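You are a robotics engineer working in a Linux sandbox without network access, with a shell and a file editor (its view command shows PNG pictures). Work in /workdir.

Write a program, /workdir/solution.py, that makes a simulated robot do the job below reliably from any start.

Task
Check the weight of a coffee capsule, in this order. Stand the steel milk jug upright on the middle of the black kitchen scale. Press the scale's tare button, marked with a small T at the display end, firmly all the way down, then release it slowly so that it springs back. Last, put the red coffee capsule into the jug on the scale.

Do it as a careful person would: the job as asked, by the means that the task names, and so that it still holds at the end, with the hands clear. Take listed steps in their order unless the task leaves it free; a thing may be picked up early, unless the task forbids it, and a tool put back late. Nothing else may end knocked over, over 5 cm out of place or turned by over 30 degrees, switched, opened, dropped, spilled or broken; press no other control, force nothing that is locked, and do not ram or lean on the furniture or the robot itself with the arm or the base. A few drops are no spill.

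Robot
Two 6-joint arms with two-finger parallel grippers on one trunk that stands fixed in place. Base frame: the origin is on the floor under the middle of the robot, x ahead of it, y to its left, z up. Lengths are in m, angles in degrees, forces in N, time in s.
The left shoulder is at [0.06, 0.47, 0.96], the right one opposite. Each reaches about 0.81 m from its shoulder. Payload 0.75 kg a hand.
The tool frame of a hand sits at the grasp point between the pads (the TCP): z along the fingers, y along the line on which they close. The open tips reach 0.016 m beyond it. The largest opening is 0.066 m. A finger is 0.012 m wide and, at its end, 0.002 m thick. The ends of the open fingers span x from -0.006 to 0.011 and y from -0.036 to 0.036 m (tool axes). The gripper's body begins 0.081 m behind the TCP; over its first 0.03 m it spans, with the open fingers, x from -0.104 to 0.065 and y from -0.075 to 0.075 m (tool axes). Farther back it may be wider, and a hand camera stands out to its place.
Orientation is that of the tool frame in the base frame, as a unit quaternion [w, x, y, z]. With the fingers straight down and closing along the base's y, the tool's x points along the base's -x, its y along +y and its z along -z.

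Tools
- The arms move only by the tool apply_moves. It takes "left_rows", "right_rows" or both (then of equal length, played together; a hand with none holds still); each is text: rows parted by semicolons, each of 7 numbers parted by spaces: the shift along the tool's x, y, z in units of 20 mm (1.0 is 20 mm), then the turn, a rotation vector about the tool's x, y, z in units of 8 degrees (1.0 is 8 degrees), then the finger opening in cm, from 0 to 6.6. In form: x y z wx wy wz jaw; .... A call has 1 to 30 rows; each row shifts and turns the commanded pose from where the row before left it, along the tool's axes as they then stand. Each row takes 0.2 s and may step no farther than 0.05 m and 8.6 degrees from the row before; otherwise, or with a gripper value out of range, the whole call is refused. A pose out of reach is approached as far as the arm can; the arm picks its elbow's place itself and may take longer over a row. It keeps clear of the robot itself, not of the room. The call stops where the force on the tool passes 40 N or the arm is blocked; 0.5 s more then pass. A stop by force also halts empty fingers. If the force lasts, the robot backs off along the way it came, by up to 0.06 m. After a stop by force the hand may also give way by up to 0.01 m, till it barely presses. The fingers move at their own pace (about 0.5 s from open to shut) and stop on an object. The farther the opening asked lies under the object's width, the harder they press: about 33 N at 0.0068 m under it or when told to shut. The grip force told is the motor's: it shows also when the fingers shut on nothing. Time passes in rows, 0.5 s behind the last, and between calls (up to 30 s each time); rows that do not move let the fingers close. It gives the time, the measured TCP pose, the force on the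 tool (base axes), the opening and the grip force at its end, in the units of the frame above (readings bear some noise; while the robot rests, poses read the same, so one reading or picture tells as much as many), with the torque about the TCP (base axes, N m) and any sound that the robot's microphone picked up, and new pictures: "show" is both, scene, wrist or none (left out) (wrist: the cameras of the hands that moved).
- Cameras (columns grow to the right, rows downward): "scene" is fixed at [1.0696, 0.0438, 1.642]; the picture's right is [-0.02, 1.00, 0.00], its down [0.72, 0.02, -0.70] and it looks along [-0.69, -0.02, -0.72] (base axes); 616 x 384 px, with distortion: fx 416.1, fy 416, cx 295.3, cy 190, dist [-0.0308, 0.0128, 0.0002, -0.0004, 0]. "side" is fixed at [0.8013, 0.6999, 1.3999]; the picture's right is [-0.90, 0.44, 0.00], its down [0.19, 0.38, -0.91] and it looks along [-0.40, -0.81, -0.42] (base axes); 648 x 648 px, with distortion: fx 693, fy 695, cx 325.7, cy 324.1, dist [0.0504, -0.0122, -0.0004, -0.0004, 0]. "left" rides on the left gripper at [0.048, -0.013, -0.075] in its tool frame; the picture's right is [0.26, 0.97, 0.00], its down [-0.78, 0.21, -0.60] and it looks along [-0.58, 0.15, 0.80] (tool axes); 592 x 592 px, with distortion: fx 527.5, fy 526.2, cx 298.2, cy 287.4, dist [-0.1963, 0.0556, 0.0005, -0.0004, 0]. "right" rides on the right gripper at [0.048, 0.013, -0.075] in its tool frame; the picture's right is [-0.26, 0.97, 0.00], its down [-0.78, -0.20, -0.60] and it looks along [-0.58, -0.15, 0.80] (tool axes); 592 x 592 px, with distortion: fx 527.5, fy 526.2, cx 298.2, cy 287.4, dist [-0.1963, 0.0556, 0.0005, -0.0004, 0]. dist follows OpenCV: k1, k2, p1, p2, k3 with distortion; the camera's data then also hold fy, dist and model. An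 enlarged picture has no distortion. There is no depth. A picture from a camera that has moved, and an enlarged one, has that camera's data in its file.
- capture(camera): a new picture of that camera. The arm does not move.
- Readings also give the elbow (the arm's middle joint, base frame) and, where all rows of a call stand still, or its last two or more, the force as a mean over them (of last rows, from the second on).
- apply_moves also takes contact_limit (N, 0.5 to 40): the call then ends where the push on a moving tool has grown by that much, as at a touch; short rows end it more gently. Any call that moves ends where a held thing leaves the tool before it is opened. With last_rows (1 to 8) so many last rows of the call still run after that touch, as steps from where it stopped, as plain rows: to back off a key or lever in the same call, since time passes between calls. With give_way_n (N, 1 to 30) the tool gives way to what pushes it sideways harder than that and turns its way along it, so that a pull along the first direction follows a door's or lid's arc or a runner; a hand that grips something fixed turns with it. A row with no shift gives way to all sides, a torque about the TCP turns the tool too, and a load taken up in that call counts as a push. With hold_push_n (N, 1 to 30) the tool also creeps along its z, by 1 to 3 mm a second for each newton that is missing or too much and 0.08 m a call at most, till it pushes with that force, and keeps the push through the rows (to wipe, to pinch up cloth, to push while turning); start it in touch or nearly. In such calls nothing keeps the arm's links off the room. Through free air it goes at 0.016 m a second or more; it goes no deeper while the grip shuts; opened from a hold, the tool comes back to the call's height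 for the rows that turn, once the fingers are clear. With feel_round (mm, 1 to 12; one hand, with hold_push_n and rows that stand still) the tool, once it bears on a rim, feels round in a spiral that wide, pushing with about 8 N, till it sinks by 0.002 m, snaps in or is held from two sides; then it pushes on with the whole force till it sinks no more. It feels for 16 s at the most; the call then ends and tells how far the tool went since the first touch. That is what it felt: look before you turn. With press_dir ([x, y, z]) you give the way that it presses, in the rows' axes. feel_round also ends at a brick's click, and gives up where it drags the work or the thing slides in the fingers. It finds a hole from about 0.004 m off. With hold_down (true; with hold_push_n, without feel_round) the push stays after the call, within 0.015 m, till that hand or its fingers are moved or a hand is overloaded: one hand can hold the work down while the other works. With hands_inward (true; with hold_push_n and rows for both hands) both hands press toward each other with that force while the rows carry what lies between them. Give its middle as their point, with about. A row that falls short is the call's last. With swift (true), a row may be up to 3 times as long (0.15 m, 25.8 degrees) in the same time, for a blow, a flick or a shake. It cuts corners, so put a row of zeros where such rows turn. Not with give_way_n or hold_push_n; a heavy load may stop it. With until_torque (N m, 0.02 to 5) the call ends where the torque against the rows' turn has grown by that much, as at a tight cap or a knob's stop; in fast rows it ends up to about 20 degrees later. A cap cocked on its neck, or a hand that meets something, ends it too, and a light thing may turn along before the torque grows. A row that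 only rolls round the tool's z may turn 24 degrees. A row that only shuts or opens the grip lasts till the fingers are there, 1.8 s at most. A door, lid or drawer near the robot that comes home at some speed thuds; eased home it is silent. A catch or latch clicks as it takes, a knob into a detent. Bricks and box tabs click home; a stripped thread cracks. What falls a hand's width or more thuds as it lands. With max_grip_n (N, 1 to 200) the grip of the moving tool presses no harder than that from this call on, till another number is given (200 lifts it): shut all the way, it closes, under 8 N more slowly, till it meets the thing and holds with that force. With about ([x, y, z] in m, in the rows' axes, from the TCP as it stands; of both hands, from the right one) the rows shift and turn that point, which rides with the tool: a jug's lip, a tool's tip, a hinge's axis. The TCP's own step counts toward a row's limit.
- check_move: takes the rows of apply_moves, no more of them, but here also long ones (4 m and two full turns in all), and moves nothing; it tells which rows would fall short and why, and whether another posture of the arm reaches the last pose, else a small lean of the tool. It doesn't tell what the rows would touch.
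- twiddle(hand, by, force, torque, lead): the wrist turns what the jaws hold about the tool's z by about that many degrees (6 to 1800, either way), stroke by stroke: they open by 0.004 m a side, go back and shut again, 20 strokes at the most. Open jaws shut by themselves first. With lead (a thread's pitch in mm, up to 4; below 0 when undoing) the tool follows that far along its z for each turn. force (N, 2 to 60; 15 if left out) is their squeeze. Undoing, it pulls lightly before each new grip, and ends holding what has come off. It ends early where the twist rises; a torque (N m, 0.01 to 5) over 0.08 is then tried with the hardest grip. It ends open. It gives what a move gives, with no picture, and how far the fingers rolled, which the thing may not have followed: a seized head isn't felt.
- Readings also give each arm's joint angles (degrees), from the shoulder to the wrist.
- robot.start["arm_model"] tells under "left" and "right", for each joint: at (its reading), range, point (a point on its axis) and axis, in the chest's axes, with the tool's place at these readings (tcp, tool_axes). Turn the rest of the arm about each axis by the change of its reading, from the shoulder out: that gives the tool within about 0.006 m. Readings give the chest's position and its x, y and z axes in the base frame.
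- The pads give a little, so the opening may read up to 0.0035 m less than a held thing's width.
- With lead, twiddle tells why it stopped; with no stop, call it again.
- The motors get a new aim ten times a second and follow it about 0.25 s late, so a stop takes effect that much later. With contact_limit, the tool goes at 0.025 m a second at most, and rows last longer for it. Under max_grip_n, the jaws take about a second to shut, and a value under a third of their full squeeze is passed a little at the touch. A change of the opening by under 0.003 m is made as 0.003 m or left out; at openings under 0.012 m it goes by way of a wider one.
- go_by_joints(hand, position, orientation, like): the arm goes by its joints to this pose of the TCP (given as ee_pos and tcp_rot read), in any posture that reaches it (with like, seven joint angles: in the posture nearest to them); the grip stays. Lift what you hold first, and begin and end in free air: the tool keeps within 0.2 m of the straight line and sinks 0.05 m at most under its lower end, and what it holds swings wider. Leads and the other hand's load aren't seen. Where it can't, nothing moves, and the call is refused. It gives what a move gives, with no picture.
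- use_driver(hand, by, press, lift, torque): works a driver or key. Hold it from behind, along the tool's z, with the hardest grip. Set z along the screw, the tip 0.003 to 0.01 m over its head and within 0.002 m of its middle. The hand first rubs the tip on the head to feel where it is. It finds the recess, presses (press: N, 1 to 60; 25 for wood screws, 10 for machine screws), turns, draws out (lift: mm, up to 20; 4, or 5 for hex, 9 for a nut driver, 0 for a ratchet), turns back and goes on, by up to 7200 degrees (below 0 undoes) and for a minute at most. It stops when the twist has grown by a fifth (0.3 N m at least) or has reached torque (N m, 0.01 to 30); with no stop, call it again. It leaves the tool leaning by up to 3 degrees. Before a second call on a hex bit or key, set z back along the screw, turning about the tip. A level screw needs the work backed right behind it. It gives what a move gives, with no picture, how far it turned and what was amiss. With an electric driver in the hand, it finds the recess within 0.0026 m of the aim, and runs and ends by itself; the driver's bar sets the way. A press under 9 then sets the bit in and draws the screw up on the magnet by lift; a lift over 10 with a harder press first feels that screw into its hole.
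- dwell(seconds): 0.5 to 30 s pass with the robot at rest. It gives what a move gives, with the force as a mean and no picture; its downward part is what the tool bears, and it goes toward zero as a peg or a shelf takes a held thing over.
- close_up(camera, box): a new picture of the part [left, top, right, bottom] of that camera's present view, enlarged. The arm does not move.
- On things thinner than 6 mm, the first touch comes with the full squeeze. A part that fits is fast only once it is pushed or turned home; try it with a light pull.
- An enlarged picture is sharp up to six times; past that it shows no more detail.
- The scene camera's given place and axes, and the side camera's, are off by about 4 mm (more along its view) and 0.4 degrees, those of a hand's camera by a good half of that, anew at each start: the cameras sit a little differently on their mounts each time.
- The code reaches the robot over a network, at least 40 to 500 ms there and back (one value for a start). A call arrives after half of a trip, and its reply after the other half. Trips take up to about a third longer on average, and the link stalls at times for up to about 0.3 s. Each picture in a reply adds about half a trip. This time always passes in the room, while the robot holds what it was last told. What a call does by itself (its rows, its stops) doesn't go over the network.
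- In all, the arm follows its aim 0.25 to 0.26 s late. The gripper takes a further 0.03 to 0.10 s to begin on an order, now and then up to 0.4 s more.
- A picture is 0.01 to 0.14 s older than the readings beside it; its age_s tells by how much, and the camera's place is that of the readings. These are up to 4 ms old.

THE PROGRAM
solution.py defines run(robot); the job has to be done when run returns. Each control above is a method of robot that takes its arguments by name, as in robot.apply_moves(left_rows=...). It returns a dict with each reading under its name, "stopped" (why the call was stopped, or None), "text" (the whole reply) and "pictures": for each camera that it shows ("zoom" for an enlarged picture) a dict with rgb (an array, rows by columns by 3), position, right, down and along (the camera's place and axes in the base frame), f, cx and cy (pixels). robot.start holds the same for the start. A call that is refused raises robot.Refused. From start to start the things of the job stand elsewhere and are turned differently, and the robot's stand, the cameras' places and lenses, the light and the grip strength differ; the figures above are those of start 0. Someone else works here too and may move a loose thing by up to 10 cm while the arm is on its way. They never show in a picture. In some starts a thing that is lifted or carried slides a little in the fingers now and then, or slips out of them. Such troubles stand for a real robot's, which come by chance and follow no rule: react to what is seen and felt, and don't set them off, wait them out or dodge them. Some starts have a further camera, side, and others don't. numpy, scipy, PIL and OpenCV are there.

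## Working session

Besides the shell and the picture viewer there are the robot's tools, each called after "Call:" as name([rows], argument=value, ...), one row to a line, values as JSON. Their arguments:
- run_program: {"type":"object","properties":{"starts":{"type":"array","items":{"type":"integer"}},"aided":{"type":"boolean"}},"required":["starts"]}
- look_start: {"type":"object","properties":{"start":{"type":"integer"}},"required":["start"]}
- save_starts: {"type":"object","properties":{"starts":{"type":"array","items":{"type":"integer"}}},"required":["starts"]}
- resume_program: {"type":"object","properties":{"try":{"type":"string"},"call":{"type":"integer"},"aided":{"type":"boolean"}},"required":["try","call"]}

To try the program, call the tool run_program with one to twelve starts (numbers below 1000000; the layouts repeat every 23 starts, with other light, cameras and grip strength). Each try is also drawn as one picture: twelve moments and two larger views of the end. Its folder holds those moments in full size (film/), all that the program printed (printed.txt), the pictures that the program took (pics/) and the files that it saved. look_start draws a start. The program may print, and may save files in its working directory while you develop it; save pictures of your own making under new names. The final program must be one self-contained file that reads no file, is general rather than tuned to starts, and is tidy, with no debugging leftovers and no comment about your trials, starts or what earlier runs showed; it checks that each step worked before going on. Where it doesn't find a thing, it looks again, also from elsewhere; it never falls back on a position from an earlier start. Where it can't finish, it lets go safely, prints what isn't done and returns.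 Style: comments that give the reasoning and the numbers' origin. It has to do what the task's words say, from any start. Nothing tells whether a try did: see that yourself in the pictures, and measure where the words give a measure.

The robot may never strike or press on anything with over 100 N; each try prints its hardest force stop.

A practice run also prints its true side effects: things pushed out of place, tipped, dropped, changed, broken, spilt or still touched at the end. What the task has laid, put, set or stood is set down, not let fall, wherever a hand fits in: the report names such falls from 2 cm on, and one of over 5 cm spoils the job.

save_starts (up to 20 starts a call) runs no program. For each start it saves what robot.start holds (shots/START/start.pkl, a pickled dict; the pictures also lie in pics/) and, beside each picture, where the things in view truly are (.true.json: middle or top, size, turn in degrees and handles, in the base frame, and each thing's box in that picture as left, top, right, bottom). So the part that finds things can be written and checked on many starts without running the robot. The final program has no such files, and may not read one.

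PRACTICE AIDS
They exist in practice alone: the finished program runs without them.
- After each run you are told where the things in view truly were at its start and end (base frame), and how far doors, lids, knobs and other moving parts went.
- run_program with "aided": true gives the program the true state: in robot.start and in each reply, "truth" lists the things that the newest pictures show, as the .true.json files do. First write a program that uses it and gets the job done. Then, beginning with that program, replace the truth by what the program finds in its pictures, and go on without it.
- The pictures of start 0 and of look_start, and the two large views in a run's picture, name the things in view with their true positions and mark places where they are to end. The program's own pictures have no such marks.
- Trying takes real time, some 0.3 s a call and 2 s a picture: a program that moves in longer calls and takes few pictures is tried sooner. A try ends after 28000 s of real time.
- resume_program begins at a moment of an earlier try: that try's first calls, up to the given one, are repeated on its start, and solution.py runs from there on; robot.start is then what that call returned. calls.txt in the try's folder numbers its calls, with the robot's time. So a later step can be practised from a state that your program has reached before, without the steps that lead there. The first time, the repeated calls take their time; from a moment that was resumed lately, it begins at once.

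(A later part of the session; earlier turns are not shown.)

```bash
cd /workdir; cat src/50_station.py src/55_looker.py
```

```text
# ---------------------------------------------------------------- keeping clear

def hand_points(opening):
    """Points on the hand's surface, in tool axes: fingers, the bar that they slide on, the
    housings that stand out to either side of it, and the wrist."""
    back = np.r_[np.arange(0, 0.033, 0.004), 0.05, 0.07]
    fingers = [finger_corners(opening, side, back).reshape(-1, 3) for side in (1, -1)]
    body = [(x, y, z) for x in (-0.035, 0, 0.035) for y in np.linspace(-0.075, 0.075, 7)
            for z in (-0.081, -0.111)]
    body += [(x, y, z) for y in (-0.024, 0.024) for x, z in (
        (0.056, -0.069), (0.068, -0.085), (-0.07, -0.083), (-0.104, -0.096), (-0.104, -0.12),
        (0.04, -0.15), (-0.04, -0.15), (0.04, -0.2), (-0.04, -0.2))]
    return np.concatenate(fingers + [body])


def box_gap(points, middle, half):
    """Distance from a box; below 0 inside it."""
    over = abs(points - middle) - half
    return norm(np.maximum(over, 0)) + np.minimum(over.max(axis=-1), 0)


def drum_gap(points, radius, height):
    """Distance from an upright cylinder on the origin; below 0 inside it."""
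    return box_gap(np.stack([norm(points[..., :2]), points[..., Z]], axis=-1), 0, (radius, height))


def thing_gap(name, points):
    """Distance from a thing, for points in its own frame."""
    if name == "scale":
        return box_gap(points, 0, (*SCALE_HALF, BUTTON[Z]))
    if name == "capsule":
        return drum_gap(points, CAPSULE_CUP[0, 0], CAPSULE_CUP[-1, 1])
    # Handle and spout count as a slab 2 cm thick, too thick to pass between the hand's points.
    return np.minimum(drum_gap(points, JUG_FOOT, JUG_HEIGHT),
                      box_gap(points, (0.013, 0, 0.06), (0.061, 0.01, 0.03)))


class FreeMap:
    """Where the worktop has been seen to be bare. All else counts as low clutter."""

    CLUTTER_HEIGHT = 0.022                  # a saucer's
    CELL, CORNER, SIZE = 0.003, np.array([0.1, -0.75]), (270, 500)      # all that the arms reach

    def __init__(self):
        self.cells = np.moveaxis(np.indices(self.SIZE), 0, -1) * self.CELL + self.CORNER
        self.bare = np.zeros(self.SIZE, np.uint8)
        self.room = np.zeros(self.SIZE)     # how far each cell is from one that is not bare

    def mark(self, bare):
        self.bare |= bare
        self.room = self.CELL * cv2.distanceTransform(self.bare, cv2.DIST_L2, 5)

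    def add(self, view, wood, camera, table):
        """A cell is bare if the sight lines through the space over it all end on `wood`."""
        bare = np.ones(self.SIZE, np.uint8)
        for height in table + np.linspace(0, self.CLUTTER_HEIGHT, 3):
            points = place(np.linalg.inv(camera), np.insert(self.cells, Z, height, axis=-1))
            bare &= sample(view.visible * wood, view.project(points)) > 0.5
        # Each view is trimmed by what it may be off, or two together could wipe out a thin spoon.
        doubt = 0.003 if view.camera in SHOULDER else 0.009
        self.mark(self.CELL * cv2.distanceTransform(bare, cv2.DIST_L2, 5) > doubt)

    def gap(self, points, table):
        cells = np.clip(np.round((points[..., :2] - self.CORNER) / self.CELL), 0,
                        np.subtract(self.SIZE, 1)).astype(int)
        return np.maximum(self.room[cells[..., X], cells[..., Y]],
                          points[..., Z] - table - self.CLUTTER_HEIGHT)


# ---------------------------------------------------------------- moving among the things

class Mover:
    """Moves the hands to true poses, as the belief has them."""

    # Hands travel this high over the table, so that a held capsule passes 2 cm over the jug.
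    TRAVEL_HEIGHT = SCALE_TOP + JUG_HEIGHT + 0.045

    def __init__(self, robot):
        self.robot, self.belief, self.free = robot, Belief(), FreeMap()
        self.arms = {side: Arm(robot, side) for side in SHOULDER}
        self.busy = None                    # the arm that is out of its parking place

    def where(self, arm):
        return self.belief.tool(arm.side, arm.joints)

    def gap(self, points, ignore=()):
        """How far these points are from clutter and from the things known."""
        gaps = [thing_gap(name, place(np.linalg.inv(self.belief.thing(name)), points))
                for name in self.belief.found if name not in ignore]
        if "clutter" not in ignore:
            gaps.append(self.free.gap(points, self.belief.table))
        return np.min([np.full(points.shape[:-1], np.inf), *gaps], axis=0)

    def clearance(self, arm, tools, opening, ignore=()):
        """The least gap of a hand at these poses, and of its forearm, a rod 7 cm thick."""
        waist, rise, bend = np.moveaxis(inverse(arm.side, tools)[..., :3], -1, 0)
        elbow = (shift(*SHOULDER[arm.side]) @ turn(Z, waist) @ turn(Y, -rise) @ shift(UPPER_ARM)
                 @ turn(Y, bend))
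        forearm = place(elbow, np.outer(np.linspace(0, FOREARM, 7), (1, 0, 0)))
        return np.minimum(self.gap(place(tools, hand_points(opening)), ignore).min(axis=-1),
                          self.gap(forearm, ignore).min(axis=-1) - 0.035)

    def height(self, tools, opening):
        """How high the lowest point of a hand is over the table."""
        return place(tools, hand_points(opening))[..., Z].min(axis=-1) - self.belief.table

    def lifted(self, arm, tools, height):
        """These poses, `height` higher. A stretched arm swings up, by 5 degrees for a lift. Near
        by, that would be 10 degrees and tilt the jug, so a well bent arm goes straight up."""
        # The elbow's part in the swing adds a seventh to the lever.
        lever = 8 / 7 * norm((tools @ TIPS)[..., None, :2, 3] - SHOULDER[arm.side][:2])
        swung = self.belief.joints(arm.side, tools) + UP * height / lever
        straight = self.belief.joints(arm.side, shift(z=height) @ tools)
        share = np.clip((straight[..., BEND] - 45 * DEG) / (20 * DEG), 0, 1)
        share *= abs(straight - swung).max(axis=-1) < 30 * DEG      # else the wrist would flip
        return self.belief.tool(arm.side, swung + share[..., None] * (straight - swung))

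    def raised(self, arm, joints):
        """These joint angles, swung up till the hand is at travel height."""
        options = joints + np.outer(np.arange(0, 50) * DEG, UP)
        heights = self.height(self.belief.tool(arm.side, options), arm.jaw)
        return options[np.argmax(heights > self.TRAVEL_HEIGHT)]

    def follow(self, arm, path, pace, learn=True):
        path = np.array(path)
        if leeway(path).min() < min(-3 * DEG, leeway(arm.joints) - DEG):
            raise Trouble(f"the {arm.side} arm cannot reach that far")
        if self.busy is not arm:
            self.park()
            self.busy = arm
        for _ in range(5):
            stopped = arm.follow(path, pace, learn)
            if not stopped:
                return
            # With the elbow nearly straight, the joints' friction alone can read as 40 N.
            if "force" not in stopped or arm.joints[BEND] > 40 * DEG:
                break
            path = path[norm(path - arm.joints).argmin():]
        raise Trouble(f"the {arm.side} arm {stopped}")

    def swing(self, arm, tool, pace=0.012, learn=True):
        """A short move with each joint turning evenly. Nothing is to be learnt about friction
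        from a move that ends against something."""
        self.follow(arm, [self.belief.joints(arm.side, tool)], pace, learn)

    def rise(self, arm):
        self.follow(arm, [self.raised(arm, arm.joints)], 0.025)

    def travel(self, arm, tool):
        """Takes a hand to a pose: directly if that way is clear, else over the top. While the
        jug's place is not known, no low way counts as clear."""
        goal = self.belief.joints(arm.side, tool)
        way = self.belief.tool(arm.side, np.linspace(arm.joints, goal, 20))
        gaps = np.minimum(self.clearance(arm, way, arm.jaw), self.height(way, arm.jaw))
        if "jug" in self.belief.found and gaps.min() > min(0.05, gaps[[0, -1]].min() - 0.002):
            self.follow(arm, [goal], 0.035)
        else:
            count = int(abs(goal - arm.joints).max() / (15 * DEG)) + 3
            top = [self.raised(arm, joints) for joints in np.linspace(arm.joints, goal, count)]
            self.follow(arm, top + [goal], 0.04)

    def straight(self, arm, tool, pace=0.012):
        """Moves the fingertips on a straight line, at `pace` metres a row."""
        start, end = self.where(arm) @ TIPS, tool @ TIPS
        step = step_between(start, end)
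        count = int(max(norm(step[:3]) / pace, norm(step[3:]) / (5 * DEG))) + 1
        poses = np.array([start @ from_step(step * (k + 1) / count) for k in range(count)])
        self.follow(arm, self.belief.joints(arm.side, poses @ np.linalg.inv(TIPS)), 0.04)

    def settle(self, arm, tool):
        """Goes straight to a pose and corrects what friction leaves. A correction may itself
        overshoot by some millimetres, so each further one needs a larger miss to be worth it."""
        learnt = arm.lead_range.copy()
        for enough in 0.002, 0.003, 0.004, 0.005:
            self.straight(arm, tool)
            miss = norm((tool @ TIPS - self.where(arm) @ TIPS)[:3, 3])
            if not enough < miss < 0.014:   # friction and load leave about a centimetre at most
                break
        if miss > 0.007:
            arm.lead_range = learnt
            raise Trouble(f"something holds the {arm.side} hand back")

    def parking(self, arm):
        """Ahead of its shoulder and high, where a hand is out of the way and out of sight."""
        return hand_at(SHOULDER[arm.side] + (0.24, 0, 0.19), 0, 0)

    def park(self):
        if self.busy:
            self.travel(self.busy, self.parking(self.busy))
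            self.busy = None


# ---------------------------------------------------------------- looking for the things

class Looker(Mover):
    """Keeps the belief up to date with the fixed cameras and the hands' cameras."""

    # From this far a thing's outline fits between the open fingers in a hand's picture.
    VIEW_DISTANCE = {"scale": 0.33, "jug": 0.21, "capsule": 0.18}
    WORKTOP, WORKTOP_SPAN = np.array([0.5, 0.0]), 0.5       # a square round all that the arms reach

    def __init__(self, robot):
        super().__init__(robot)
        self.fixed_views = {camera: View(camera, robot.start["pictures"][camera])
                            for camera in ("scene", "side") if camera in robot.start["pictures"]}
        self.fingers_seen = set()
        self.refuted = []                   # names and places where a close look showed nothing
        self.lost_at = {}                   # where the hand was when a thing left it

    def hand_view(self, arm):
        """A picture from a hand's camera, with its fingers and what they hold blanked out."""
        view = View(arm.side, self.robot.capture(camera=arm.side)["pictures"][arm.side])
        view.mount, view.tool = arm.mount, view.pose @ np.linalg.inv(arm.mount)
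        if arm.side not in self.fingers_seen and self.belief.see_fingers(view, arm.opening):
            self.fingers_seen.add(arm.side)
        tool = np.linalg.inv(view.mount @ from_step(self.belief[f"{arm.side} camera"]))
        for side in 1, -1:
            corners = finger_corners(arm.opening, side, np.linspace(0, 0.06, 7)).reshape(-1, 3)
            view.hide(place(tool, corners), 5 if arm.side in self.fingers_seen else 20)
        if arm.jaw == 0:                    # a ball round the capsule, however it sits
            ball = rings([(0.015, -0.024), (0.023, -0.007), (0.015, 0.01)])
            view.hide(place(tool @ TIPS, ball), 5)
        self.belief.drift(arm.side)
        return view

    def fixed_view(self, camera):
        return View(camera, self.robot.capture(camera=camera)["pictures"][camera])

    def close_up(self, camera, point, span):
        """An enlarged picture of `span` metres round a point, with the busy hand blanked out.
        None if the camera does not cover that point."""
        whole = self.fixed_views[camera]
        to_camera = np.linalg.inv(self.belief.camera(whole))
        seen = place(to_camera, point[None])[0]
        pixel, radius = whole.project(seen) - View.PAD, whole.focal * span / norm(seen)
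        size = np.array(whole.visible.shape[::-1]) - 2 * View.PAD
        if np.any(pixel < 0) or np.any(pixel > size):
            return None
        box = np.clip([pixel - radius, pixel + radius], 0, size).astype(int).ravel().tolist()
        view = View(camera, self.robot.close_up(camera=camera, box=box)["pictures"]["zoom"])
        if self.busy:
            hand = hand_points(self.busy.opening)
            for part in hand[:, Z] > -0.04, hand[:, Z] < -0.03:     # the fingers and the body
                view.hide(place(to_camera @ self.where(self.busy), hand[part]), 8)
        return view

    def middle(self, name):
        return self.belief.thing(name)[:3, 3] + (0, 0, OUTLINE_HEIGHT[name])

    def past_jug(self, view):
        """The view without what the jug covers; its steel shows other things where they are not."""
        view = copy.copy(view)
        if "jug" in self.belief.found:
            body = rings([(JUG_FOOT + 0.004, 0), (JUG_FOOT + 0.004, JUG_HEIGHT)])
            view.hide(place(self.belief.in_view(view, "jug"), body), 3)
        return view

    def see(self, view, name, centre, span=0.15):
        """By default as far round as someone may have moved a thing, and half as much again."""
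        if view is None:
            return None
        return self.belief.see(view if name == "jug" else self.past_jug(view), name, centre, span)

    def map_clutter(self, view):
        wood = np.float32(view.wood > 0.28)
        if "capsule" in self.belief.found:      # known by its shape, so not clutter
            body = rings(np.r_[CAPSULE_FLANGE, CAPSULE_CUP] + (0.002, 0))
            body = place(self.belief.in_view(view, "capsule"), body)
            wood = np.maximum(wood, view.cover(body, 2))
        self.free.add(self.past_jug(view), wood, self.belief.camera(view), self.belief.table)
        if "jug" in self.belief.found:          # nor is there any under it and its handle's reach
            self.free.mark(norm(self.free.cells - self.belief["jug"][:2]) < JUG_FOOT + 0.022)

    def viewpoints(self, arm, point, distance):
        """Hand poses from which the camera sees a point between and ahead of the fingertips,
        the steepest view first, and last those that the jug would block."""
        heading, lean = combinations(np.arange(-60, 61, 15), np.arange(-15, 46, 5))
        tools = hand_at((0, 0, 0), bearing(point - SHOULDER[arm.side]) + heading, lean)
        cameras = tools @ arm.mount
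        sight = cameras[:, :3, :3] @ np.array([0, -0.18, 1]) / np.hypot(0.18, 1)
        tools[:, :3, 3] += point - distance * sight - cameras[:, :3, 3]
        joints = self.belief.joints(arm.side, tools)
        good = (leeway(joints) > 3 * DEG) & (self.clearance(arm, tools, WIDE_OPEN) > 0.025)
        past = self.gap(point - np.linspace(0.03, distance)[:, None, None] * sight, ["clutter"])
        order = np.argsort(abs(lean) + 0.3 * abs(heading) + 3 * (past.min(axis=0) < 0.005)
                           + np.maximum(40 * DEG - joints[:, BEND], 0))
        return tools[order[good[order]]]

    def look_from(self, arm, tool):
        self.travel(arm, tool)
        if arm.jaw < WIDE_OPEN:
            arm.set_jaw(WIDE_OPEN)
        return self.hand_view(arm)

    def survey(self, name):
        """Seeks a thing all over the worktop with the fixed cameras. Tells whether it showed."""
        self.park()
        for camera in self.fixed_views:
            view = self.past_jug(self.fixed_view(camera))
            spots = self.belief.candidates(view, name, self.WORKTOP, self.WORKTOP_SPAN, 5)
            for x, y, _, height in spots:
                point = np.array([x, y, self.belief.table + height + OUTLINE_HEIGHT[name]])
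                if any(name == other and norm(point[:2] - at) < 0.03 for other, at in self.refuted):
                    continue
                span = self.VIEW_DISTANCE[name] / 2
                if self.see(self.close_up(camera, point, span), name, point, 0.05):
                    return True
        return False

    def find(self, name):
        """Seeks a thing with the fixed cameras, then with the hands': first where it was lost,
        then all over. Each view from 0.38 m covers about 0.3 m of the worktop."""
        if self.survey(name):
            return
        looks = [self.lost_at.pop(name)] if name in self.lost_at else []
        for arm in self.arms.values():
            looks += [(arm, (x, y * np.sign(SHOULDER[arm.side][Y]))) for x, y in (
                (0.45, 0.0), (0.38, 0.15), (0.58, 0.15), (0.62, 0.4), (0.4, 0.4))]
        for arm, spot in looks:
            point = np.r_[spot, self.belief.table]
            for tool in self.viewpoints(arm, point, 0.38)[:1]:
                if self.see(self.look_from(arm, tool), name, point, 0.25):
                    return
        self.refuted.clear()                # it may only have been hidden from the close look
        raise Trouble(f"the {name} is nowhere to be seen")

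    def inspect(self, arm, name):
        """Looks at a thing from close by, till it is seen where it was believed to be.
        If it does not show, looks from farther off. Gives the last view."""
        farther = False
        for attempt in range(6):
            point = self.middle(name)
            # The scale's near end looms large, so the aim is 3 cm to that side of its middle.
            toward = (SHOULDER[arm.side] - point) * (1, 1, 0)
            aim = point + (name == "scale") * 0.03 * toward / norm(toward)
            tools = self.viewpoints(arm, aim, self.VIEW_DISTANCE[name] + 0.12 * farther)
            if len(tools) == 0:
                break
            # The fingers must have shown before a grasp. Against black they don't: try elsewhere.
            choice = 0 if arm.side in self.fingers_seen else 5 * attempt % len(tools)
            view = self.look_from(arm, tools[choice])
            seen = self.see(view, name, point)
            fingers_done = arm.side in self.fingers_seen or name == "scale" or attempt > 2
            if seen == "there" and fingers_done and not farther:
                self.map_clutter(view)
                return view
            if seen is None and farther:
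                break
            farther = seen is None
        self.refuted.append((name, point[:2]))
        del self.belief.found[name]
        raise Trouble(f"the hand's camera does not find the {name} where it was thought to be")

    def check_unmoved(self, name):
        """A check by the scene camera, for when the hand's own has no view. It is good to some
        millimetres across its line of sight, so only a shift of 12 mm changes the belief.
        Tells whether the thing showed; the arm may hide it."""
        before, point = copy.deepcopy(self.belief), self.middle(name)
        seen = self.see(self.close_up("scene", point, 0.2), name, point)
        sight = point - self.fixed_views["scene"].pose[:3, 3]
        if norm(np.cross(self.middle(name) - point, sight)) > 0.012 * norm(sight):
            raise Trouble(f"the {name} has been moved")
        self.belief = before
        return seen is not None

    def confirm(self, arm, name):
        """The last look before a touch or a release, from where the hand has lined up. The scale
        is too large to show from there, but any other thing that no camera finds has gone."""
        seen = self.see(self.hand_view(arm), name, self.middle(name))
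        if seen == "moved":
            raise Trouble(f"the {name} has been moved")
        if seen is None and not self.check_unmoved(name) and name != "scale":
            del self.belief.found[name]
            raise Trouble(f"the {name} is no longer in front of the hand")

    def read_display(self, arm):
        """Reads the scale's display; from other sides as well, if glare hides it."""
        point = place(self.belief.thing("scale"), np.array([[*DISPLAY, SCALE_TOP]]))[0]
        tools = self.viewpoints(arm, point, 0.22)
        for tool in tools[::len(tools) // 3 + 1]:
            view = self.look_from(arm, tool)
            self.see(view, "scale", self.middle("scale"))
            reading = view.read_display(self.belief.in_view(view, "scale"))
            if reading:
                return reading
        return None
```

```bash
cd /workdir; cat src/60_planner.py src/70_job.py
```

```text
# ---------------------------------------------------------------- choosing hands and grasps

APPROACH = 0.05                             # hands line up this far back along their fingers
LIFT = 0.055                                # clears the scale even if the jug slides 3 cm down
# The fingers come in about 1.5 cm off each side of the jug's wall, and 1 cm off the capsule's cup.
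OPENING = {"jug": 0.036, "capsule": 0.046}
PUSH_OPENING = 0.056                        # the tips then meet the jug 45 degrees to each side
# Leaning adds reach; past 50 degrees the hand's camera would come down on the worktop.
LEANS = np.arange(0, 51, 5)


def jug_grasps():
    """Hand poses in the jug's frame, their leans and their costs.

    The jug is too wide for the hand, so its wall is pinched, clear of handle and spout. Held
    so, it stays upright if the grip falters; held by the handle, it would swing and tip over.
    The hand leans along the wall, with the covered part of the pads centred on it. That part
    grows longer with the lean and the wall is curved, so a leaning hand goes in less deep."""
    azimuth, heading, lean = combinations(np.outer((1, -1), np.arange(50, 131, 10)).ravel(),
                                          (90, -90), LEANS)
    tips = np.stack(np.broadcast_arrays(JUG_RIM - 0.001, 0.008 * np.tan(lean) * np.sign(heading),
                                        JUG_HEIGHT - 0.023 + 0.009 * lean), axis=-1)
    return turn(Z, azimuth) @ hand_at(tips, heading, lean), lean, 0.3 * np.cos(azimuth) ** 2


def capsule_grasps(lying):
    """The same for the capsule: by its cup, with the tips 1 cm up, clear of the flange.
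    On its side it is best taken across its axis, else along it."""
    heading, lean = combinations(np.arange(0, 360, 10), LEANS)
    costs = lying * (0.5 * np.sin(heading) ** 2 + 1.5 * np.sin(2 * heading) ** 2)
    return hand_at((0, 0, 0.015), heading, lean) @ shift(z=0.006), lean, costs


def lean_cost(name, lean):
    """Past 30 degrees the pads only wedge on the jug's curved wall, and it twists in them."""
    return 0.7 * lean + (name == "jug") * np.maximum(lean / (10 * DEG) - 3, 0) ** 2


class Planner(Looker):
    """Weighs the ways to do a step. A cost of 1 is a slight drawback, 4 a real risk."""

    RELAY_COST, PUSH_COST, WORST_COST = 2.0, 5.0, 14.0
    YAWS = np.arange(0, 360, 15) * DEG

    def __init__(self, robot):
        super().__init__(robot)
        self.failed_poses = []              # from which a grasp or a release has not come off

    def pan(self):
        return self.belief.thing("scale") @ shift(*PAN)

    def worker(self):
        """The arm that works at the scale: the one whose shoulder is nearer."""
        return min(self.arms.values(), key=lambda arm: norm(self.pan()[:3, 3] - SHOULDER[arm.side]))

    def strain(self, arm, tools):
        """The cost of reaching these poses and of lining up behind them. A stretched arm is
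        less exact and reads much friction, so an elbow bend of 30 degrees costs 1."""
        joints = self.belief.joints(arm.side, np.stack([tools, tools @ shift(z=-APPROACH)]))
        spare = leeway(joints)
        cost = np.maximum(3 - joints[..., BEND] / (15 * DEG), 0) ** 2
        return np.where(spare > 0, cost + np.maximum(1 - spare / (10 * DEG), 0), np.inf).max(axis=0)

    def crowding(self, arm, tools, opening, ignore):
        """The cost of what is near a hand that comes to these poses and leaves them:
        1 for a gap of 1 cm, 4 for a touch, and 1 more for each millimetre of overlap."""
        lined_up = tools @ shift(z=-APPROACH)
        stages = np.stack([tools, tools @ shift(z=-APPROACH / 2), lined_up,
                           self.lifted(arm, tools, LIFT), self.lifted(arm, lined_up, LIFT)])
        gap = self.clearance(arm, stages, opening, ignore).min(axis=0)
        return np.maximum(2 - gap / 0.01, 0) ** 2 + np.maximum(-gap / 0.001, 0)

    def repetition(self, tools):
        """The cost of trying a pose again: 1 for each failure within about 25 degrees of it."""
        return sum(norm(place(tools - failed, hand_points(0))).max(axis=-1) < 0.08
                   for failed in self.failed_poses)

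    def pick_costs(self, arm, name, ways):
        tools = self.belief.thing(name) @ ways
        costs = self.strain(arm, tools) + self.repetition(tools)
        costs += 0.4 * (arm is not self.busy)       # no idle change of arms
        near = np.isfinite(costs)
        if near.any():
            costs[near] += self.crowding(arm, tools[near], OPENING[name], [name])
        return costs

    def best_carry(self, arm, name, ways, costs, goals, goal_costs):
        """The cheapest pair of a grasp and a place to set the thing down with it."""
        chosen = np.flatnonzero(costs <= costs.min() + 5)
        turning = abs(wrap(bearing(goals[:, :3, X]) - self.belief[name][2]))
        totals = (costs[chosen, None] + self.strain(arm, goals @ ways[chosen, None])
                  + goal_costs + turning / (600 * DEG))
        # Crowding is slow to reckon, so only the best are tested for it.
        way, goal = np.unravel_index(np.argsort(totals, axis=None)[:300], totals.shape)
        grasps = ways[chosen[way]]
        totals = totals[way, goal] + self.crowding(arm, goals[goal] @ grasps, OPENING[name], [name])
        best = totals.argmin()
        return totals[best], arm, grasps[best], goals[goal[best]]

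    def pan_goals(self, short):
        """The jug's poses on the pan, or `short` of its middle toward the working arm, and
        their costs. The foot stays on the glass and off the display, and the handle should
        not stand in the way to the button."""
        scale = self.belief.thing("scale")
        toward = place(np.linalg.inv(scale), SHOULDER[self.worker().side][None])[0, :2] - PAN[:2]
        room = np.array([-DISPLAY[X] - DISPLAY_HALF[X], SCALE_HALF[Y]]) - JUG_FOOT - 0.005
        spot = np.clip(PAN[:2] + short * toward / norm(toward), -room, room)
        off_button = abs(wrap(self.YAWS - bearing(BUTTON - PAN)))
        return (scale @ shift(*spot, SCALE_TOP) @ turn(Z, self.YAWS),
                np.maximum(1 - off_button / (70 * DEG), 0) + self.PUSH_COST * (short > 0))

    def relay_goals(self, arm, name):
        """Poses on bare worktop where this arm can leave a thing and the working arm can take
        it over, with their costs."""
        worker, (x, y) = self.worker(), np.mgrid[0.2:0.75:0.015, -0.5:0.5:0.015].reshape(2, -1)
        radius, grip = (JUG_FOOT, 0.07) if name == "jug" else (CAPSULE_FLANGE[0, 0], 0.01)
        spots = np.c_[x, y, np.full(len(x), self.belief.table)]
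        room = self.gap(spots, [name]) - radius
        spots, room = spots[room > 0.012], room[room > 0.012]

        def reaching(arm):
            heading = bearing(spots - SHOULDER[arm.side])
            return np.min([self.strain(arm, hand_at(spots + (0, 0, grip), heading, lean))
                           + lean_cost(name, lean) for lean in LEANS * DEG], axis=0)

        way = norm(spots - self.belief.thing(name)[:3, 3]) + norm(self.pan()[:3, 3] - spots)
        costs = (self.RELAY_COST + reaching(worker) + np.maximum(2 - room / 0.02, 0) ** 2
                 + (way - way.min(initial=1)) / 0.3)
        best = np.argsort(costs + reaching(arm))[:12]
        # With handle and spout in line with the working arm, the wall is free on both sides.
        askance = self.YAWS - bearing(spots[best] - SHOULDER[worker.side])[:, None]
        return ((shift(*spots[best].T)[:, None] @ turn(Z, self.YAWS)).reshape(-1, 4, 4),
                (costs[best, None] + 0.3 * np.sin(askance) ** 2).ravel())

    def plan(self, name, arms, aside):
        """The next move of a thing by one of these arms: its cost, the arm, the grasp, and the
        pose to set it down at, which is None for the jug's inside. If the working arm cannot
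        well take the thing and bring it there in one go, or if it is to go `aside`, it is put
        where that arm can take it. If the pan is far, the jug is set on the scale short of it,
        to be pushed the rest of the way."""
        worker = self.worker()
        lying = self.belief.found[name] in (lying_capsule_outline, propped_capsule_outline)
        ways, leans, costs = jug_grasps() if name == "jug" else capsule_grasps(lying)
        picks = {arm: costs + lean_cost(name, leans) + self.pick_costs(arm, name, ways)
                 for arm in arms}
        direct = picks[worker] if worker in picks and not aside else np.array([np.inf])
        options = [(direct.min(), worker, ways[direct.argmin()], None)]
        for arm, pick in picks.items():
            if pick.min() + self.RELAY_COST < direct.min():
                goals, goal_costs = self.relay_goals(arm, name)
                if len(goals):
                    options.append(self.best_carry(arm, name, ways, pick, goals, goal_costs))
        if name == "jug" and direct.min() == min(option[0] for option in options) < np.inf:
            options = [self.best_carry(worker, name, ways, direct, *self.pan_goals(short))
                       for short in ([0.0] if self.belief.on_scale("jug") else [0.0, 0.035, 0.06])]
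        return min(options, key=lambda option: option[0])

    def plan_carry(self, arm, grasp, goal, height):
        """The hand's poses that take the jug to `height` over `goal`, upright and low. The hand
        turns the way that its roll joint allows. The wrist goes straight, which keeps it in
        reach, but for a detour that keeps the jug over bare worktop: falling on the scale's edge
        or a saucer it would tip, and it would shoot the capsule away."""
        start = self.where(arm) @ np.linalg.inv(grasp)
        start = shift(*start[:2, 3], goal[Z, 3]) @ turn(Z, bearing(start[:3, X]))
        wrists = np.array([start, goal]) @ grasp @ shift(z=-HAND_LENGTH)
        waist = bearing(wrists[:, :3, 3] - SHOULDER[arm.side])
        yaw = np.diff(waist + wrap(bearing(-wrists[:, :3, X]) - waist))[0]
        way = (goal - start)[:3, 3]
        part = np.linspace(0, 1, int(max(abs(yaw) / (6 * DEG), norm(way) / 0.02)) + 2)
        path = turn(Z, part * yaw) @ wrists[0]
        path[:, :3, 3] = np.linspace(*wrists[:, :3, 3], len(part))
        # A detour is a bow and an S, in parts of the way's length; the first is none at all.
        sizes = np.array([0, 1, -1, 2, -2, 3, -3, 4, -4, 5, -5])
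        bow, ess = np.reshape(np.meshgrid(0.08 * sizes, 0.04 * sizes), (2, -1, 1))
        aside = bow * np.sin(np.pi * part) + ess * np.sin(2 * np.pi * part)
        tools = shift(aside * way[Y], -aside * way[X]) @ path @ shift(z=HAND_LENGTH)
        below = (tools @ np.linalg.inv(grasp))[..., :3, 3]
        below[..., Z] = self.belief.table
        # What lies within 2 cm of the foot counts as under it, and the capsule counts most.
        gaps = self.gap(below), self.gap(below, ["scale", "clutter"])
        anything, capsule = np.clip(1 - (np.array(gaps) - JUG_FOOT) / 0.02, 0, 1)
        risk = (0.3 + anything + 5 * capsule) * norm(np.gradient(below, axis=1)) / 0.02
        tools = self.lifted(arm, tools, height)
        return tools[np.argmin(risk.sum(axis=1) + self.strain(arm, tools).max(axis=1))]

    def plan_push(self, arm):
        """The first and last pose of a push of the jug to the pan's middle; None if there is no
        easy one. The open fingertips cradle it, which centres it between them. They bear on it
        25 mm up, where it cannot tip, and come down behind the reach of its handle."""
        jug, pan = self.belief.thing("jug")[:3, 3], self.pan()[:3, 3]
        # The tips' upper corners lead their middle by 5 mm; the arm gives by 3 mm as it pushes.
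        cradle = np.sqrt(JUG_FOOT ** 2 - (PUSH_OPENING / 2) ** 2) + 0.005 - 0.003
        behind = np.array([[-HANDLE[:, 0].max() - 0.02, 0, 0.025], [-cradle, 0, 0.025]])
        tools = (shift(*np.transpose([jug, pan])) @ turn(Z, bearing(pan - jug))
                 @ hand_at(behind, 0, 45 * DEG))
        crowding = self.crowding(arm, tools, PUSH_OPENING, ["jug"])
        return tools if self.strain(arm, tools).max() + crowding.max() < 4 else None

    def plan_press(self, arm):
        """The pose, in the scale's frame, with the shut fingertips' lowest edge on the button."""
        scale = self.belief.thing("scale")
        button = place(scale, BUTTON[None])[0]
        heading, lean, roll = combinations(np.arange(-45, 46, 15), np.arange(10, 51, 5),
                                           np.arange(-60, 61, 20))
        tools = hand_at(button, bearing(button - SHOULDER[arm.side]) + heading, lean, roll)
        corners = place(tools, np.concatenate([finger_corners(0, side, 0) for side in (1, -1)]))
        # The corners within about a millimetre of the lowest one touch as well.
        lowest = np.exp((button[Z] - corners[..., Z:]) / 0.001)
        tools[:, :3, 3] += button - (corners * lowest).sum(axis=1) / lowest.sum(axis=1)
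        costs = (self.strain(arm, tools) + lean + 0.5 * abs(roll) + 0.2 * abs(heading)
                 + self.crowding(arm, tools, 0.03, ["scale", "clutter"]))
        if costs.min() > self.WORST_COST:
            raise Trouble("the hand has no safe way to the tare button")
        return np.linalg.inv(scale) @ tools[costs.argmin()]

    def plan_drop(self, arm, opening):
        """The pose with the capsule as deep in the jug as the fingers go at this opening.
        They widen too fast to reach the bottom."""
        mouth = self.middle("jug")
        heading, lean = combinations(np.arange(-30, 31, 15), np.arange(0, 66, 5))
        tools = hand_at(mouth, bearing(mouth - SHOULDER[arm.side]) + heading, lean) @ shift(z=0.007)
        points = place(tools, hand_points(opening)) - mouth
        # All that comes within 6 mm of the wall, or over the handle, stays 4 mm over the rim.
        radius = norm(points[..., :2])
        over_jug = (radius > JUG_RIM - 0.006) & (radius < HANDLE[:, 0].max() + 0.015)
        depth = np.where(over_jug, points[..., Z], np.inf).min(axis=1) - 0.004
        tools[:, Z, 3] -= depth
        costs = self.strain(arm, tools) + self.repetition(tools) - depth / 0.02 + 0.2 * abs(heading)
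        if costs.min() > self.WORST_COST:
            raise Trouble("the hand cannot reach into the jug")
        return tools[costs.argmin()]


# ---------------------------------------------------------------- the job

class Job(Planner):
    # The squeeze: all there is for the steel jug, little for the thin capsule.
    SQUEEZE = {"jug": 200, "capsule": 8}
    # What the opening reads on the jug's wall, and on the capsule's cup or flange.
    HELD_WIDTH = {"jug": (0.0012, 0.011), "capsule": (0.017, 0.040)}
    # How well a thing's place is known after it has been set down: it may have slid in the grip.
    SET_DOWN = (0.008, 0.008, 10 * DEG, 0, 0, 0)

    def __init__(self, robot):
        super().__init__(robot)
        self.corrected = self.tared = self.loaded = self.clearing = False

    def holds(self, arm, name):
        least, most = self.HELD_WIDTH[name]
        return arm.jaw == 0 and least < arm.opening < most

    def check_hold(self, arm, name):
        if not self.holds(arm, name):
            raise Trouble(f"the {name} is not in the fingers")

    def let_go(self, arm, name):
        arm.set_jaw(OPENING[name])
        self.straight(arm, self.where(arm) @ shift(z=-APPROACH))

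    def grasp(self, arm, name, grasp):
        tool = self.belief.thing(name) @ grasp
        self.failed_poses.append(tool)      # till it has proved good
        self.travel(arm, tool @ shift(z=-APPROACH))
        self.confirm(arm, name)
        arm.set_jaw(OPENING[name])
        self.settle(arm, self.belief.thing(name) @ grasp)
        arm.set_jaw(0, self.SQUEEZE[name])
        if not self.holds(arm, name):
            self.let_go(arm, name)
            self.belief.put(name, self.belief[name][:4], self.SET_DOWN, self.belief.found[name])
            raise Trouble(f"the fingers missed the {name}")
        self.failed_poses.pop()

    def set_down(self, arm, name, grasp, goal):
        """Brings a held thing to stand at `goal`; the fingers still hold it."""
        tool, height = goal @ grasp, SCALE_TOP * (goal[Z, 3] > self.belief.table + SCALE_TOP / 2)
        if name == "jug":
            # Pinched at one side, it hangs askew by 4 degrees: its foot comes down 4.5 mm
            # toward that side, and 3 mm farther along the hand's heading.
            tool[:2, 3] += 0.0035 * tool[:2, X] - 0.0045 * (tool @ TIPS - goal)[:2, 3] / JUG_RIM
            path = self.plan_carry(arm, grasp, goal, LIFT - height)
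            self.follow(arm, self.belief.joints(arm.side, path), 0.035)
        else:
            self.travel(arm, self.lifted(arm, tool, LIFT))
        self.check_hold(arm, name)
        self.swing(arm, self.lifted(arm, tool, 0.015))
        # Aiming 5 mm too low makes sure of the touch; the soft arm presses with some 4 N.
        self.swing(arm, self.lifted(arm, tool, -0.005), 0.004, learn=False)
        spot = [*goal[:2, 3], bearing(goal[:3, X]), height]
        self.belief.put(name, spot, self.SET_DOWN, OUTLINE[name])
        if height:
            self.check_unmoved("scale")

    def put_into_jug(self, arm):
        opening = arm.opening + 0.008       # the pads give by up to 3.5 mm; the rest frees it
        tool = self.plan_drop(arm, opening)
        self.rise(arm)
        self.travel(arm, self.lifted(arm, tool, 0.06))
        # Just clear of the rim, the hand's camera still sees two fifths of it past the capsule.
        self.swing(arm, self.lifted(arm, tool, 0.035))
        self.check_hold(arm, "capsule")
        over_mouth = shift(*-self.middle("jug")) @ tool
        self.failed_poses.append(tool)
        self.confirm(arm, "jug")
        self.settle(arm, shift(*self.middle("jug")) @ over_mouth)
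        self.failed_poses.pop()
        arm.set_jaw(opening)
        self.rise(arm)

    def move(self, name, aside=False):
        """Moves a thing one stage on. What has become of it, the next step's looks will tell."""
        self.park()
        self.free = FreeMap()
        for camera in self.fixed_views:
            self.map_clutter(self.fixed_view(camera))
        # The close looks may show that the other arm does better. That one then keeps the task.
        arm = self.plan(name, self.arms.values(), aside)[1]
        for last_choice in False, True:
            if arm is self.worker() and not aside:
                self.inspect(arm, "scale" if name == "jug" else "jug")
                if name == "capsule" and not self.jug_centred():
                    return
            self.inspect(arm, name)
            arms = [arm] if last_choice else self.arms.values()
            cost, best_arm, grasp, goal = self.plan(name, arms, aside)
            if best_arm is arm:
                break
            arm = best_arm
        if cost > self.WORST_COST:
            raise Trouble(f"neither hand has a safe way to move the {name}")
        self.grasp(arm, name, grasp)
        origin = self.belief.thing(name)
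        del self.belief.found[name]
        try:
            self.swing(arm, self.lifted(arm, self.where(arm), LIFT))
            self.check_hold(arm, name)
            if goal is None:
                self.put_into_jug(arm)
            else:
                self.set_down(arm, name, grasp, goal)
                self.let_go(arm, name)
        except Trouble:
            self.belief.found.pop(name, None)
            self.lost_at[name] = arm, self.where(arm)[:2, 3]
            if self.holds(arm, name):       # where it came from, there is room and the arm reaches
                self.swing(arm, self.lifted(arm, self.where(arm), 0.03))
                self.set_down(arm, name, grasp, origin)
                self.let_go(arm, name)
            raise

    def push_jug(self):
        """Slides a jug that stands on the scale to the middle. Tells whether it could."""
        arm = self.worker()
        tools = self.plan_push(arm) if self.belief.on_scale("jug") else None
        if tools is None:
            return False
        self.travel(arm, self.lifted(arm, tools[0], LIFT))
        self.check_unmoved("jug")
        arm.set_jaw(PUSH_OPENING)
        self.settle(arm, tools[0])
        self.straight(arm, tools[1], 0.006)
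        spot = [*self.pan()[:2, 3], self.belief["jug"][2], SCALE_TOP]
        self.belief.put("jug", spot, self.SET_DOWN, jug_outline)
        arm.set_jaw(WIDE_OPEN)
        self.straight(arm, tools[0])
        return True

    def jug_offset(self):
        return norm((self.belief.thing("jug") - self.pan())[:2, 3])

    def jug_centred(self):
        """Within 12 mm of the pan's middle. Once it has been corrected or the scale tared,
        up to 2 cm, half the radius of its foot, is not worth the risk of another touch."""
        allowed = 0.02 if self.corrected or self.tared else 0.012
        return self.belief.on_scale("jug") and self.jug_offset() < allowed

    def tare(self):
        arm = self.worker()
        press = self.plan_press(arm)
        self.travel(arm, self.lifted(arm, self.belief.thing("scale") @ press, LIFT))
        self.confirm(arm, "scale")
        arm.set_jaw(0)
        tool = self.belief.thing("scale") @ press
        self.settle(arm, self.lifted(arm, tool, 0.008))
        # Some 6 N take the button down to its stop, 2 mm deep, where it clicks; twice that is firm.
        # Friction may eat up part of the push, so if no click comes, half as much again is tried.
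        touch, arm.heard = self.belief.joints(arm.side, tool), ""
        self.follow(arm, [touch, pushing_down(arm.side, touch, 12)], 0.003, learn=False)
        if "click" not in arm.heard:
            self.follow(arm, [pushing_down(arm.side, touch, 18)], 0.003, learn=False)
        clicked = "click" in arm.heard
        self.swing(arm, self.lifted(arm, tool, 0.015), 0.001, learn=False)      # 5 mm a second
        self.rise(arm)
        if not clicked:
            del self.belief.found["scale"]  # to be sought afresh
            raise Trouble("the tare button did not click")
        if self.read_display(arm) == "weight":
            raise Trouble("the display has not gone to zero")
        self.tared = True

    def capsule_in_jug(self):
        """The jug's wall can hide the capsule from every camera. So it counts as inside when
        the display has left zero, it is not seen lying anywhere else, and no red shows on
        the scale, where the jug may hide too much of it for its outline to be known."""
        arm = self.worker()
        if self.read_display(arm) == "zero":
            return False
        views, jug = [self.inspect(arm, "jug")], self.middle("jug")
        if self.see(views[0], "capsule", jug) or self.survey("capsule"):
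            return False
        views += [self.close_up(camera, jug, 0.2) for camera in self.fixed_views]
        for view in filter(None, views):
            for *spot, _, height in self.belief.candidates(self.past_jug(view), "capsule", jug,
                                                           0.15, 3):
                if height > 0:
                    self.lost_at["capsule"] = arm, spot
                    return False
        return True

    def capsule_in_the_way(self):
        """Whether it has fallen on the scale and would be tared away with the jug, or lies in
        reach within a hand's width of the jug, with no room for a good grasp."""
        if not self.tared:
            return self.belief.on_scale("capsule")
        return (norm((self.belief.thing("capsule") - self.pan())[:2, 3]) < JUG_FOOT + 0.09
                and 9 < self.plan("capsule", self.arms.values(), False)[0] < np.inf)

    def clear_scale(self):
        """Sets the jug aside, and then the capsule, to begin anew."""
        name = "jug" if self.belief.on_scale("jug") else "capsule"
        self.clearing, self.tared = True, False
        self.move(name, aside=True)
        self.clearing = name == "jug"

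    def step(self):
        """Does the next thing that is due. Tells whether the job is done."""
        for name in "scale", "jug":
            if name not in self.belief.found:
                self.find(name)
        if "capsule" not in self.belief.found and not self.loaded:
            self.loaded = self.tared and self.capsule_in_jug()
            if not self.loaded:
                self.find("capsule")
        if self.loaded and self.jug_centred():
            return True
        if self.jug_offset() < SCALE_HALF[Y] and not (self.tared and self.jug_centred()):
            self.inspect(self.worker(), "jug")
            self.inspect(self.worker(), "scale")
        centred = self.jug_centred()
        if not centred:
            self.corrected = self.belief.on_scale("jug")
            self.tared = self.loaded        # an empty jug that is set anew is tared anew
        if not self.loaded and (self.clearing or self.capsule_in_the_way()):
            self.clear_scale()
        elif not centred:
            if not self.push_jug():
                self.move("jug")
        elif not self.tared:
            self.tare()
        elif not self.loaded:
            self.move("capsule")
        return False

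    def back_off(self):
        """Lets go of anything still held, low over the worktop, and lifts the hand clear."""
        arm = self.busy
        if arm:
            for name in self.HELD_WIDTH:
                if self.holds(arm, name):
                    low = 0.068 if name == "jug" else 0.01      # the tips' height in a grasp
                    drop = (self.where(arm) @ TIPS)[Z, 3] - self.belief.table - low
                    self.swing(arm, self.lifted(arm, self.where(arm), -drop), 0.006, learn=False)
                    self.let_go(arm, name)
            self.rise(arm)

    def not_done(self):
        standing = {"scale", "jug"} <= self.belief.found.keys() and self.jug_centred()
        steps = {"the jug is not on the middle of the scale": standing,
                 "the scale is not tared": self.tared, "the capsule is not in the jug": self.loaded}
        return [text for text, done in steps.items() if not done]

    def work(self):
        for arm in self.arms.values():
            arm.go_by_joints(self.parking(arm))
        # The job takes four to six steps; the rest is for troubles, but not one over and over.
        troubles = []
        for _ in range(40):
            try:
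                self.back_off()
                if self.step():
                    break
            except (Trouble, self.robot.Refused) as trouble:
                print(f"Trouble: {trouble}.")
                troubles.append(str(trouble))
                if troubles.count(str(trouble)) == 6:
                    break


def run(robot):
    job = Job(robot)
    job.work()
    try:
        job.back_off()
        job.park()
    except (Trouble, robot.Refused) as trouble:
        print(f"The hand could not be parked: {trouble}.")
    missing = job.not_done()
    print("Not done: " + "; ".join(missing) + "." if missing else "Done.")
```

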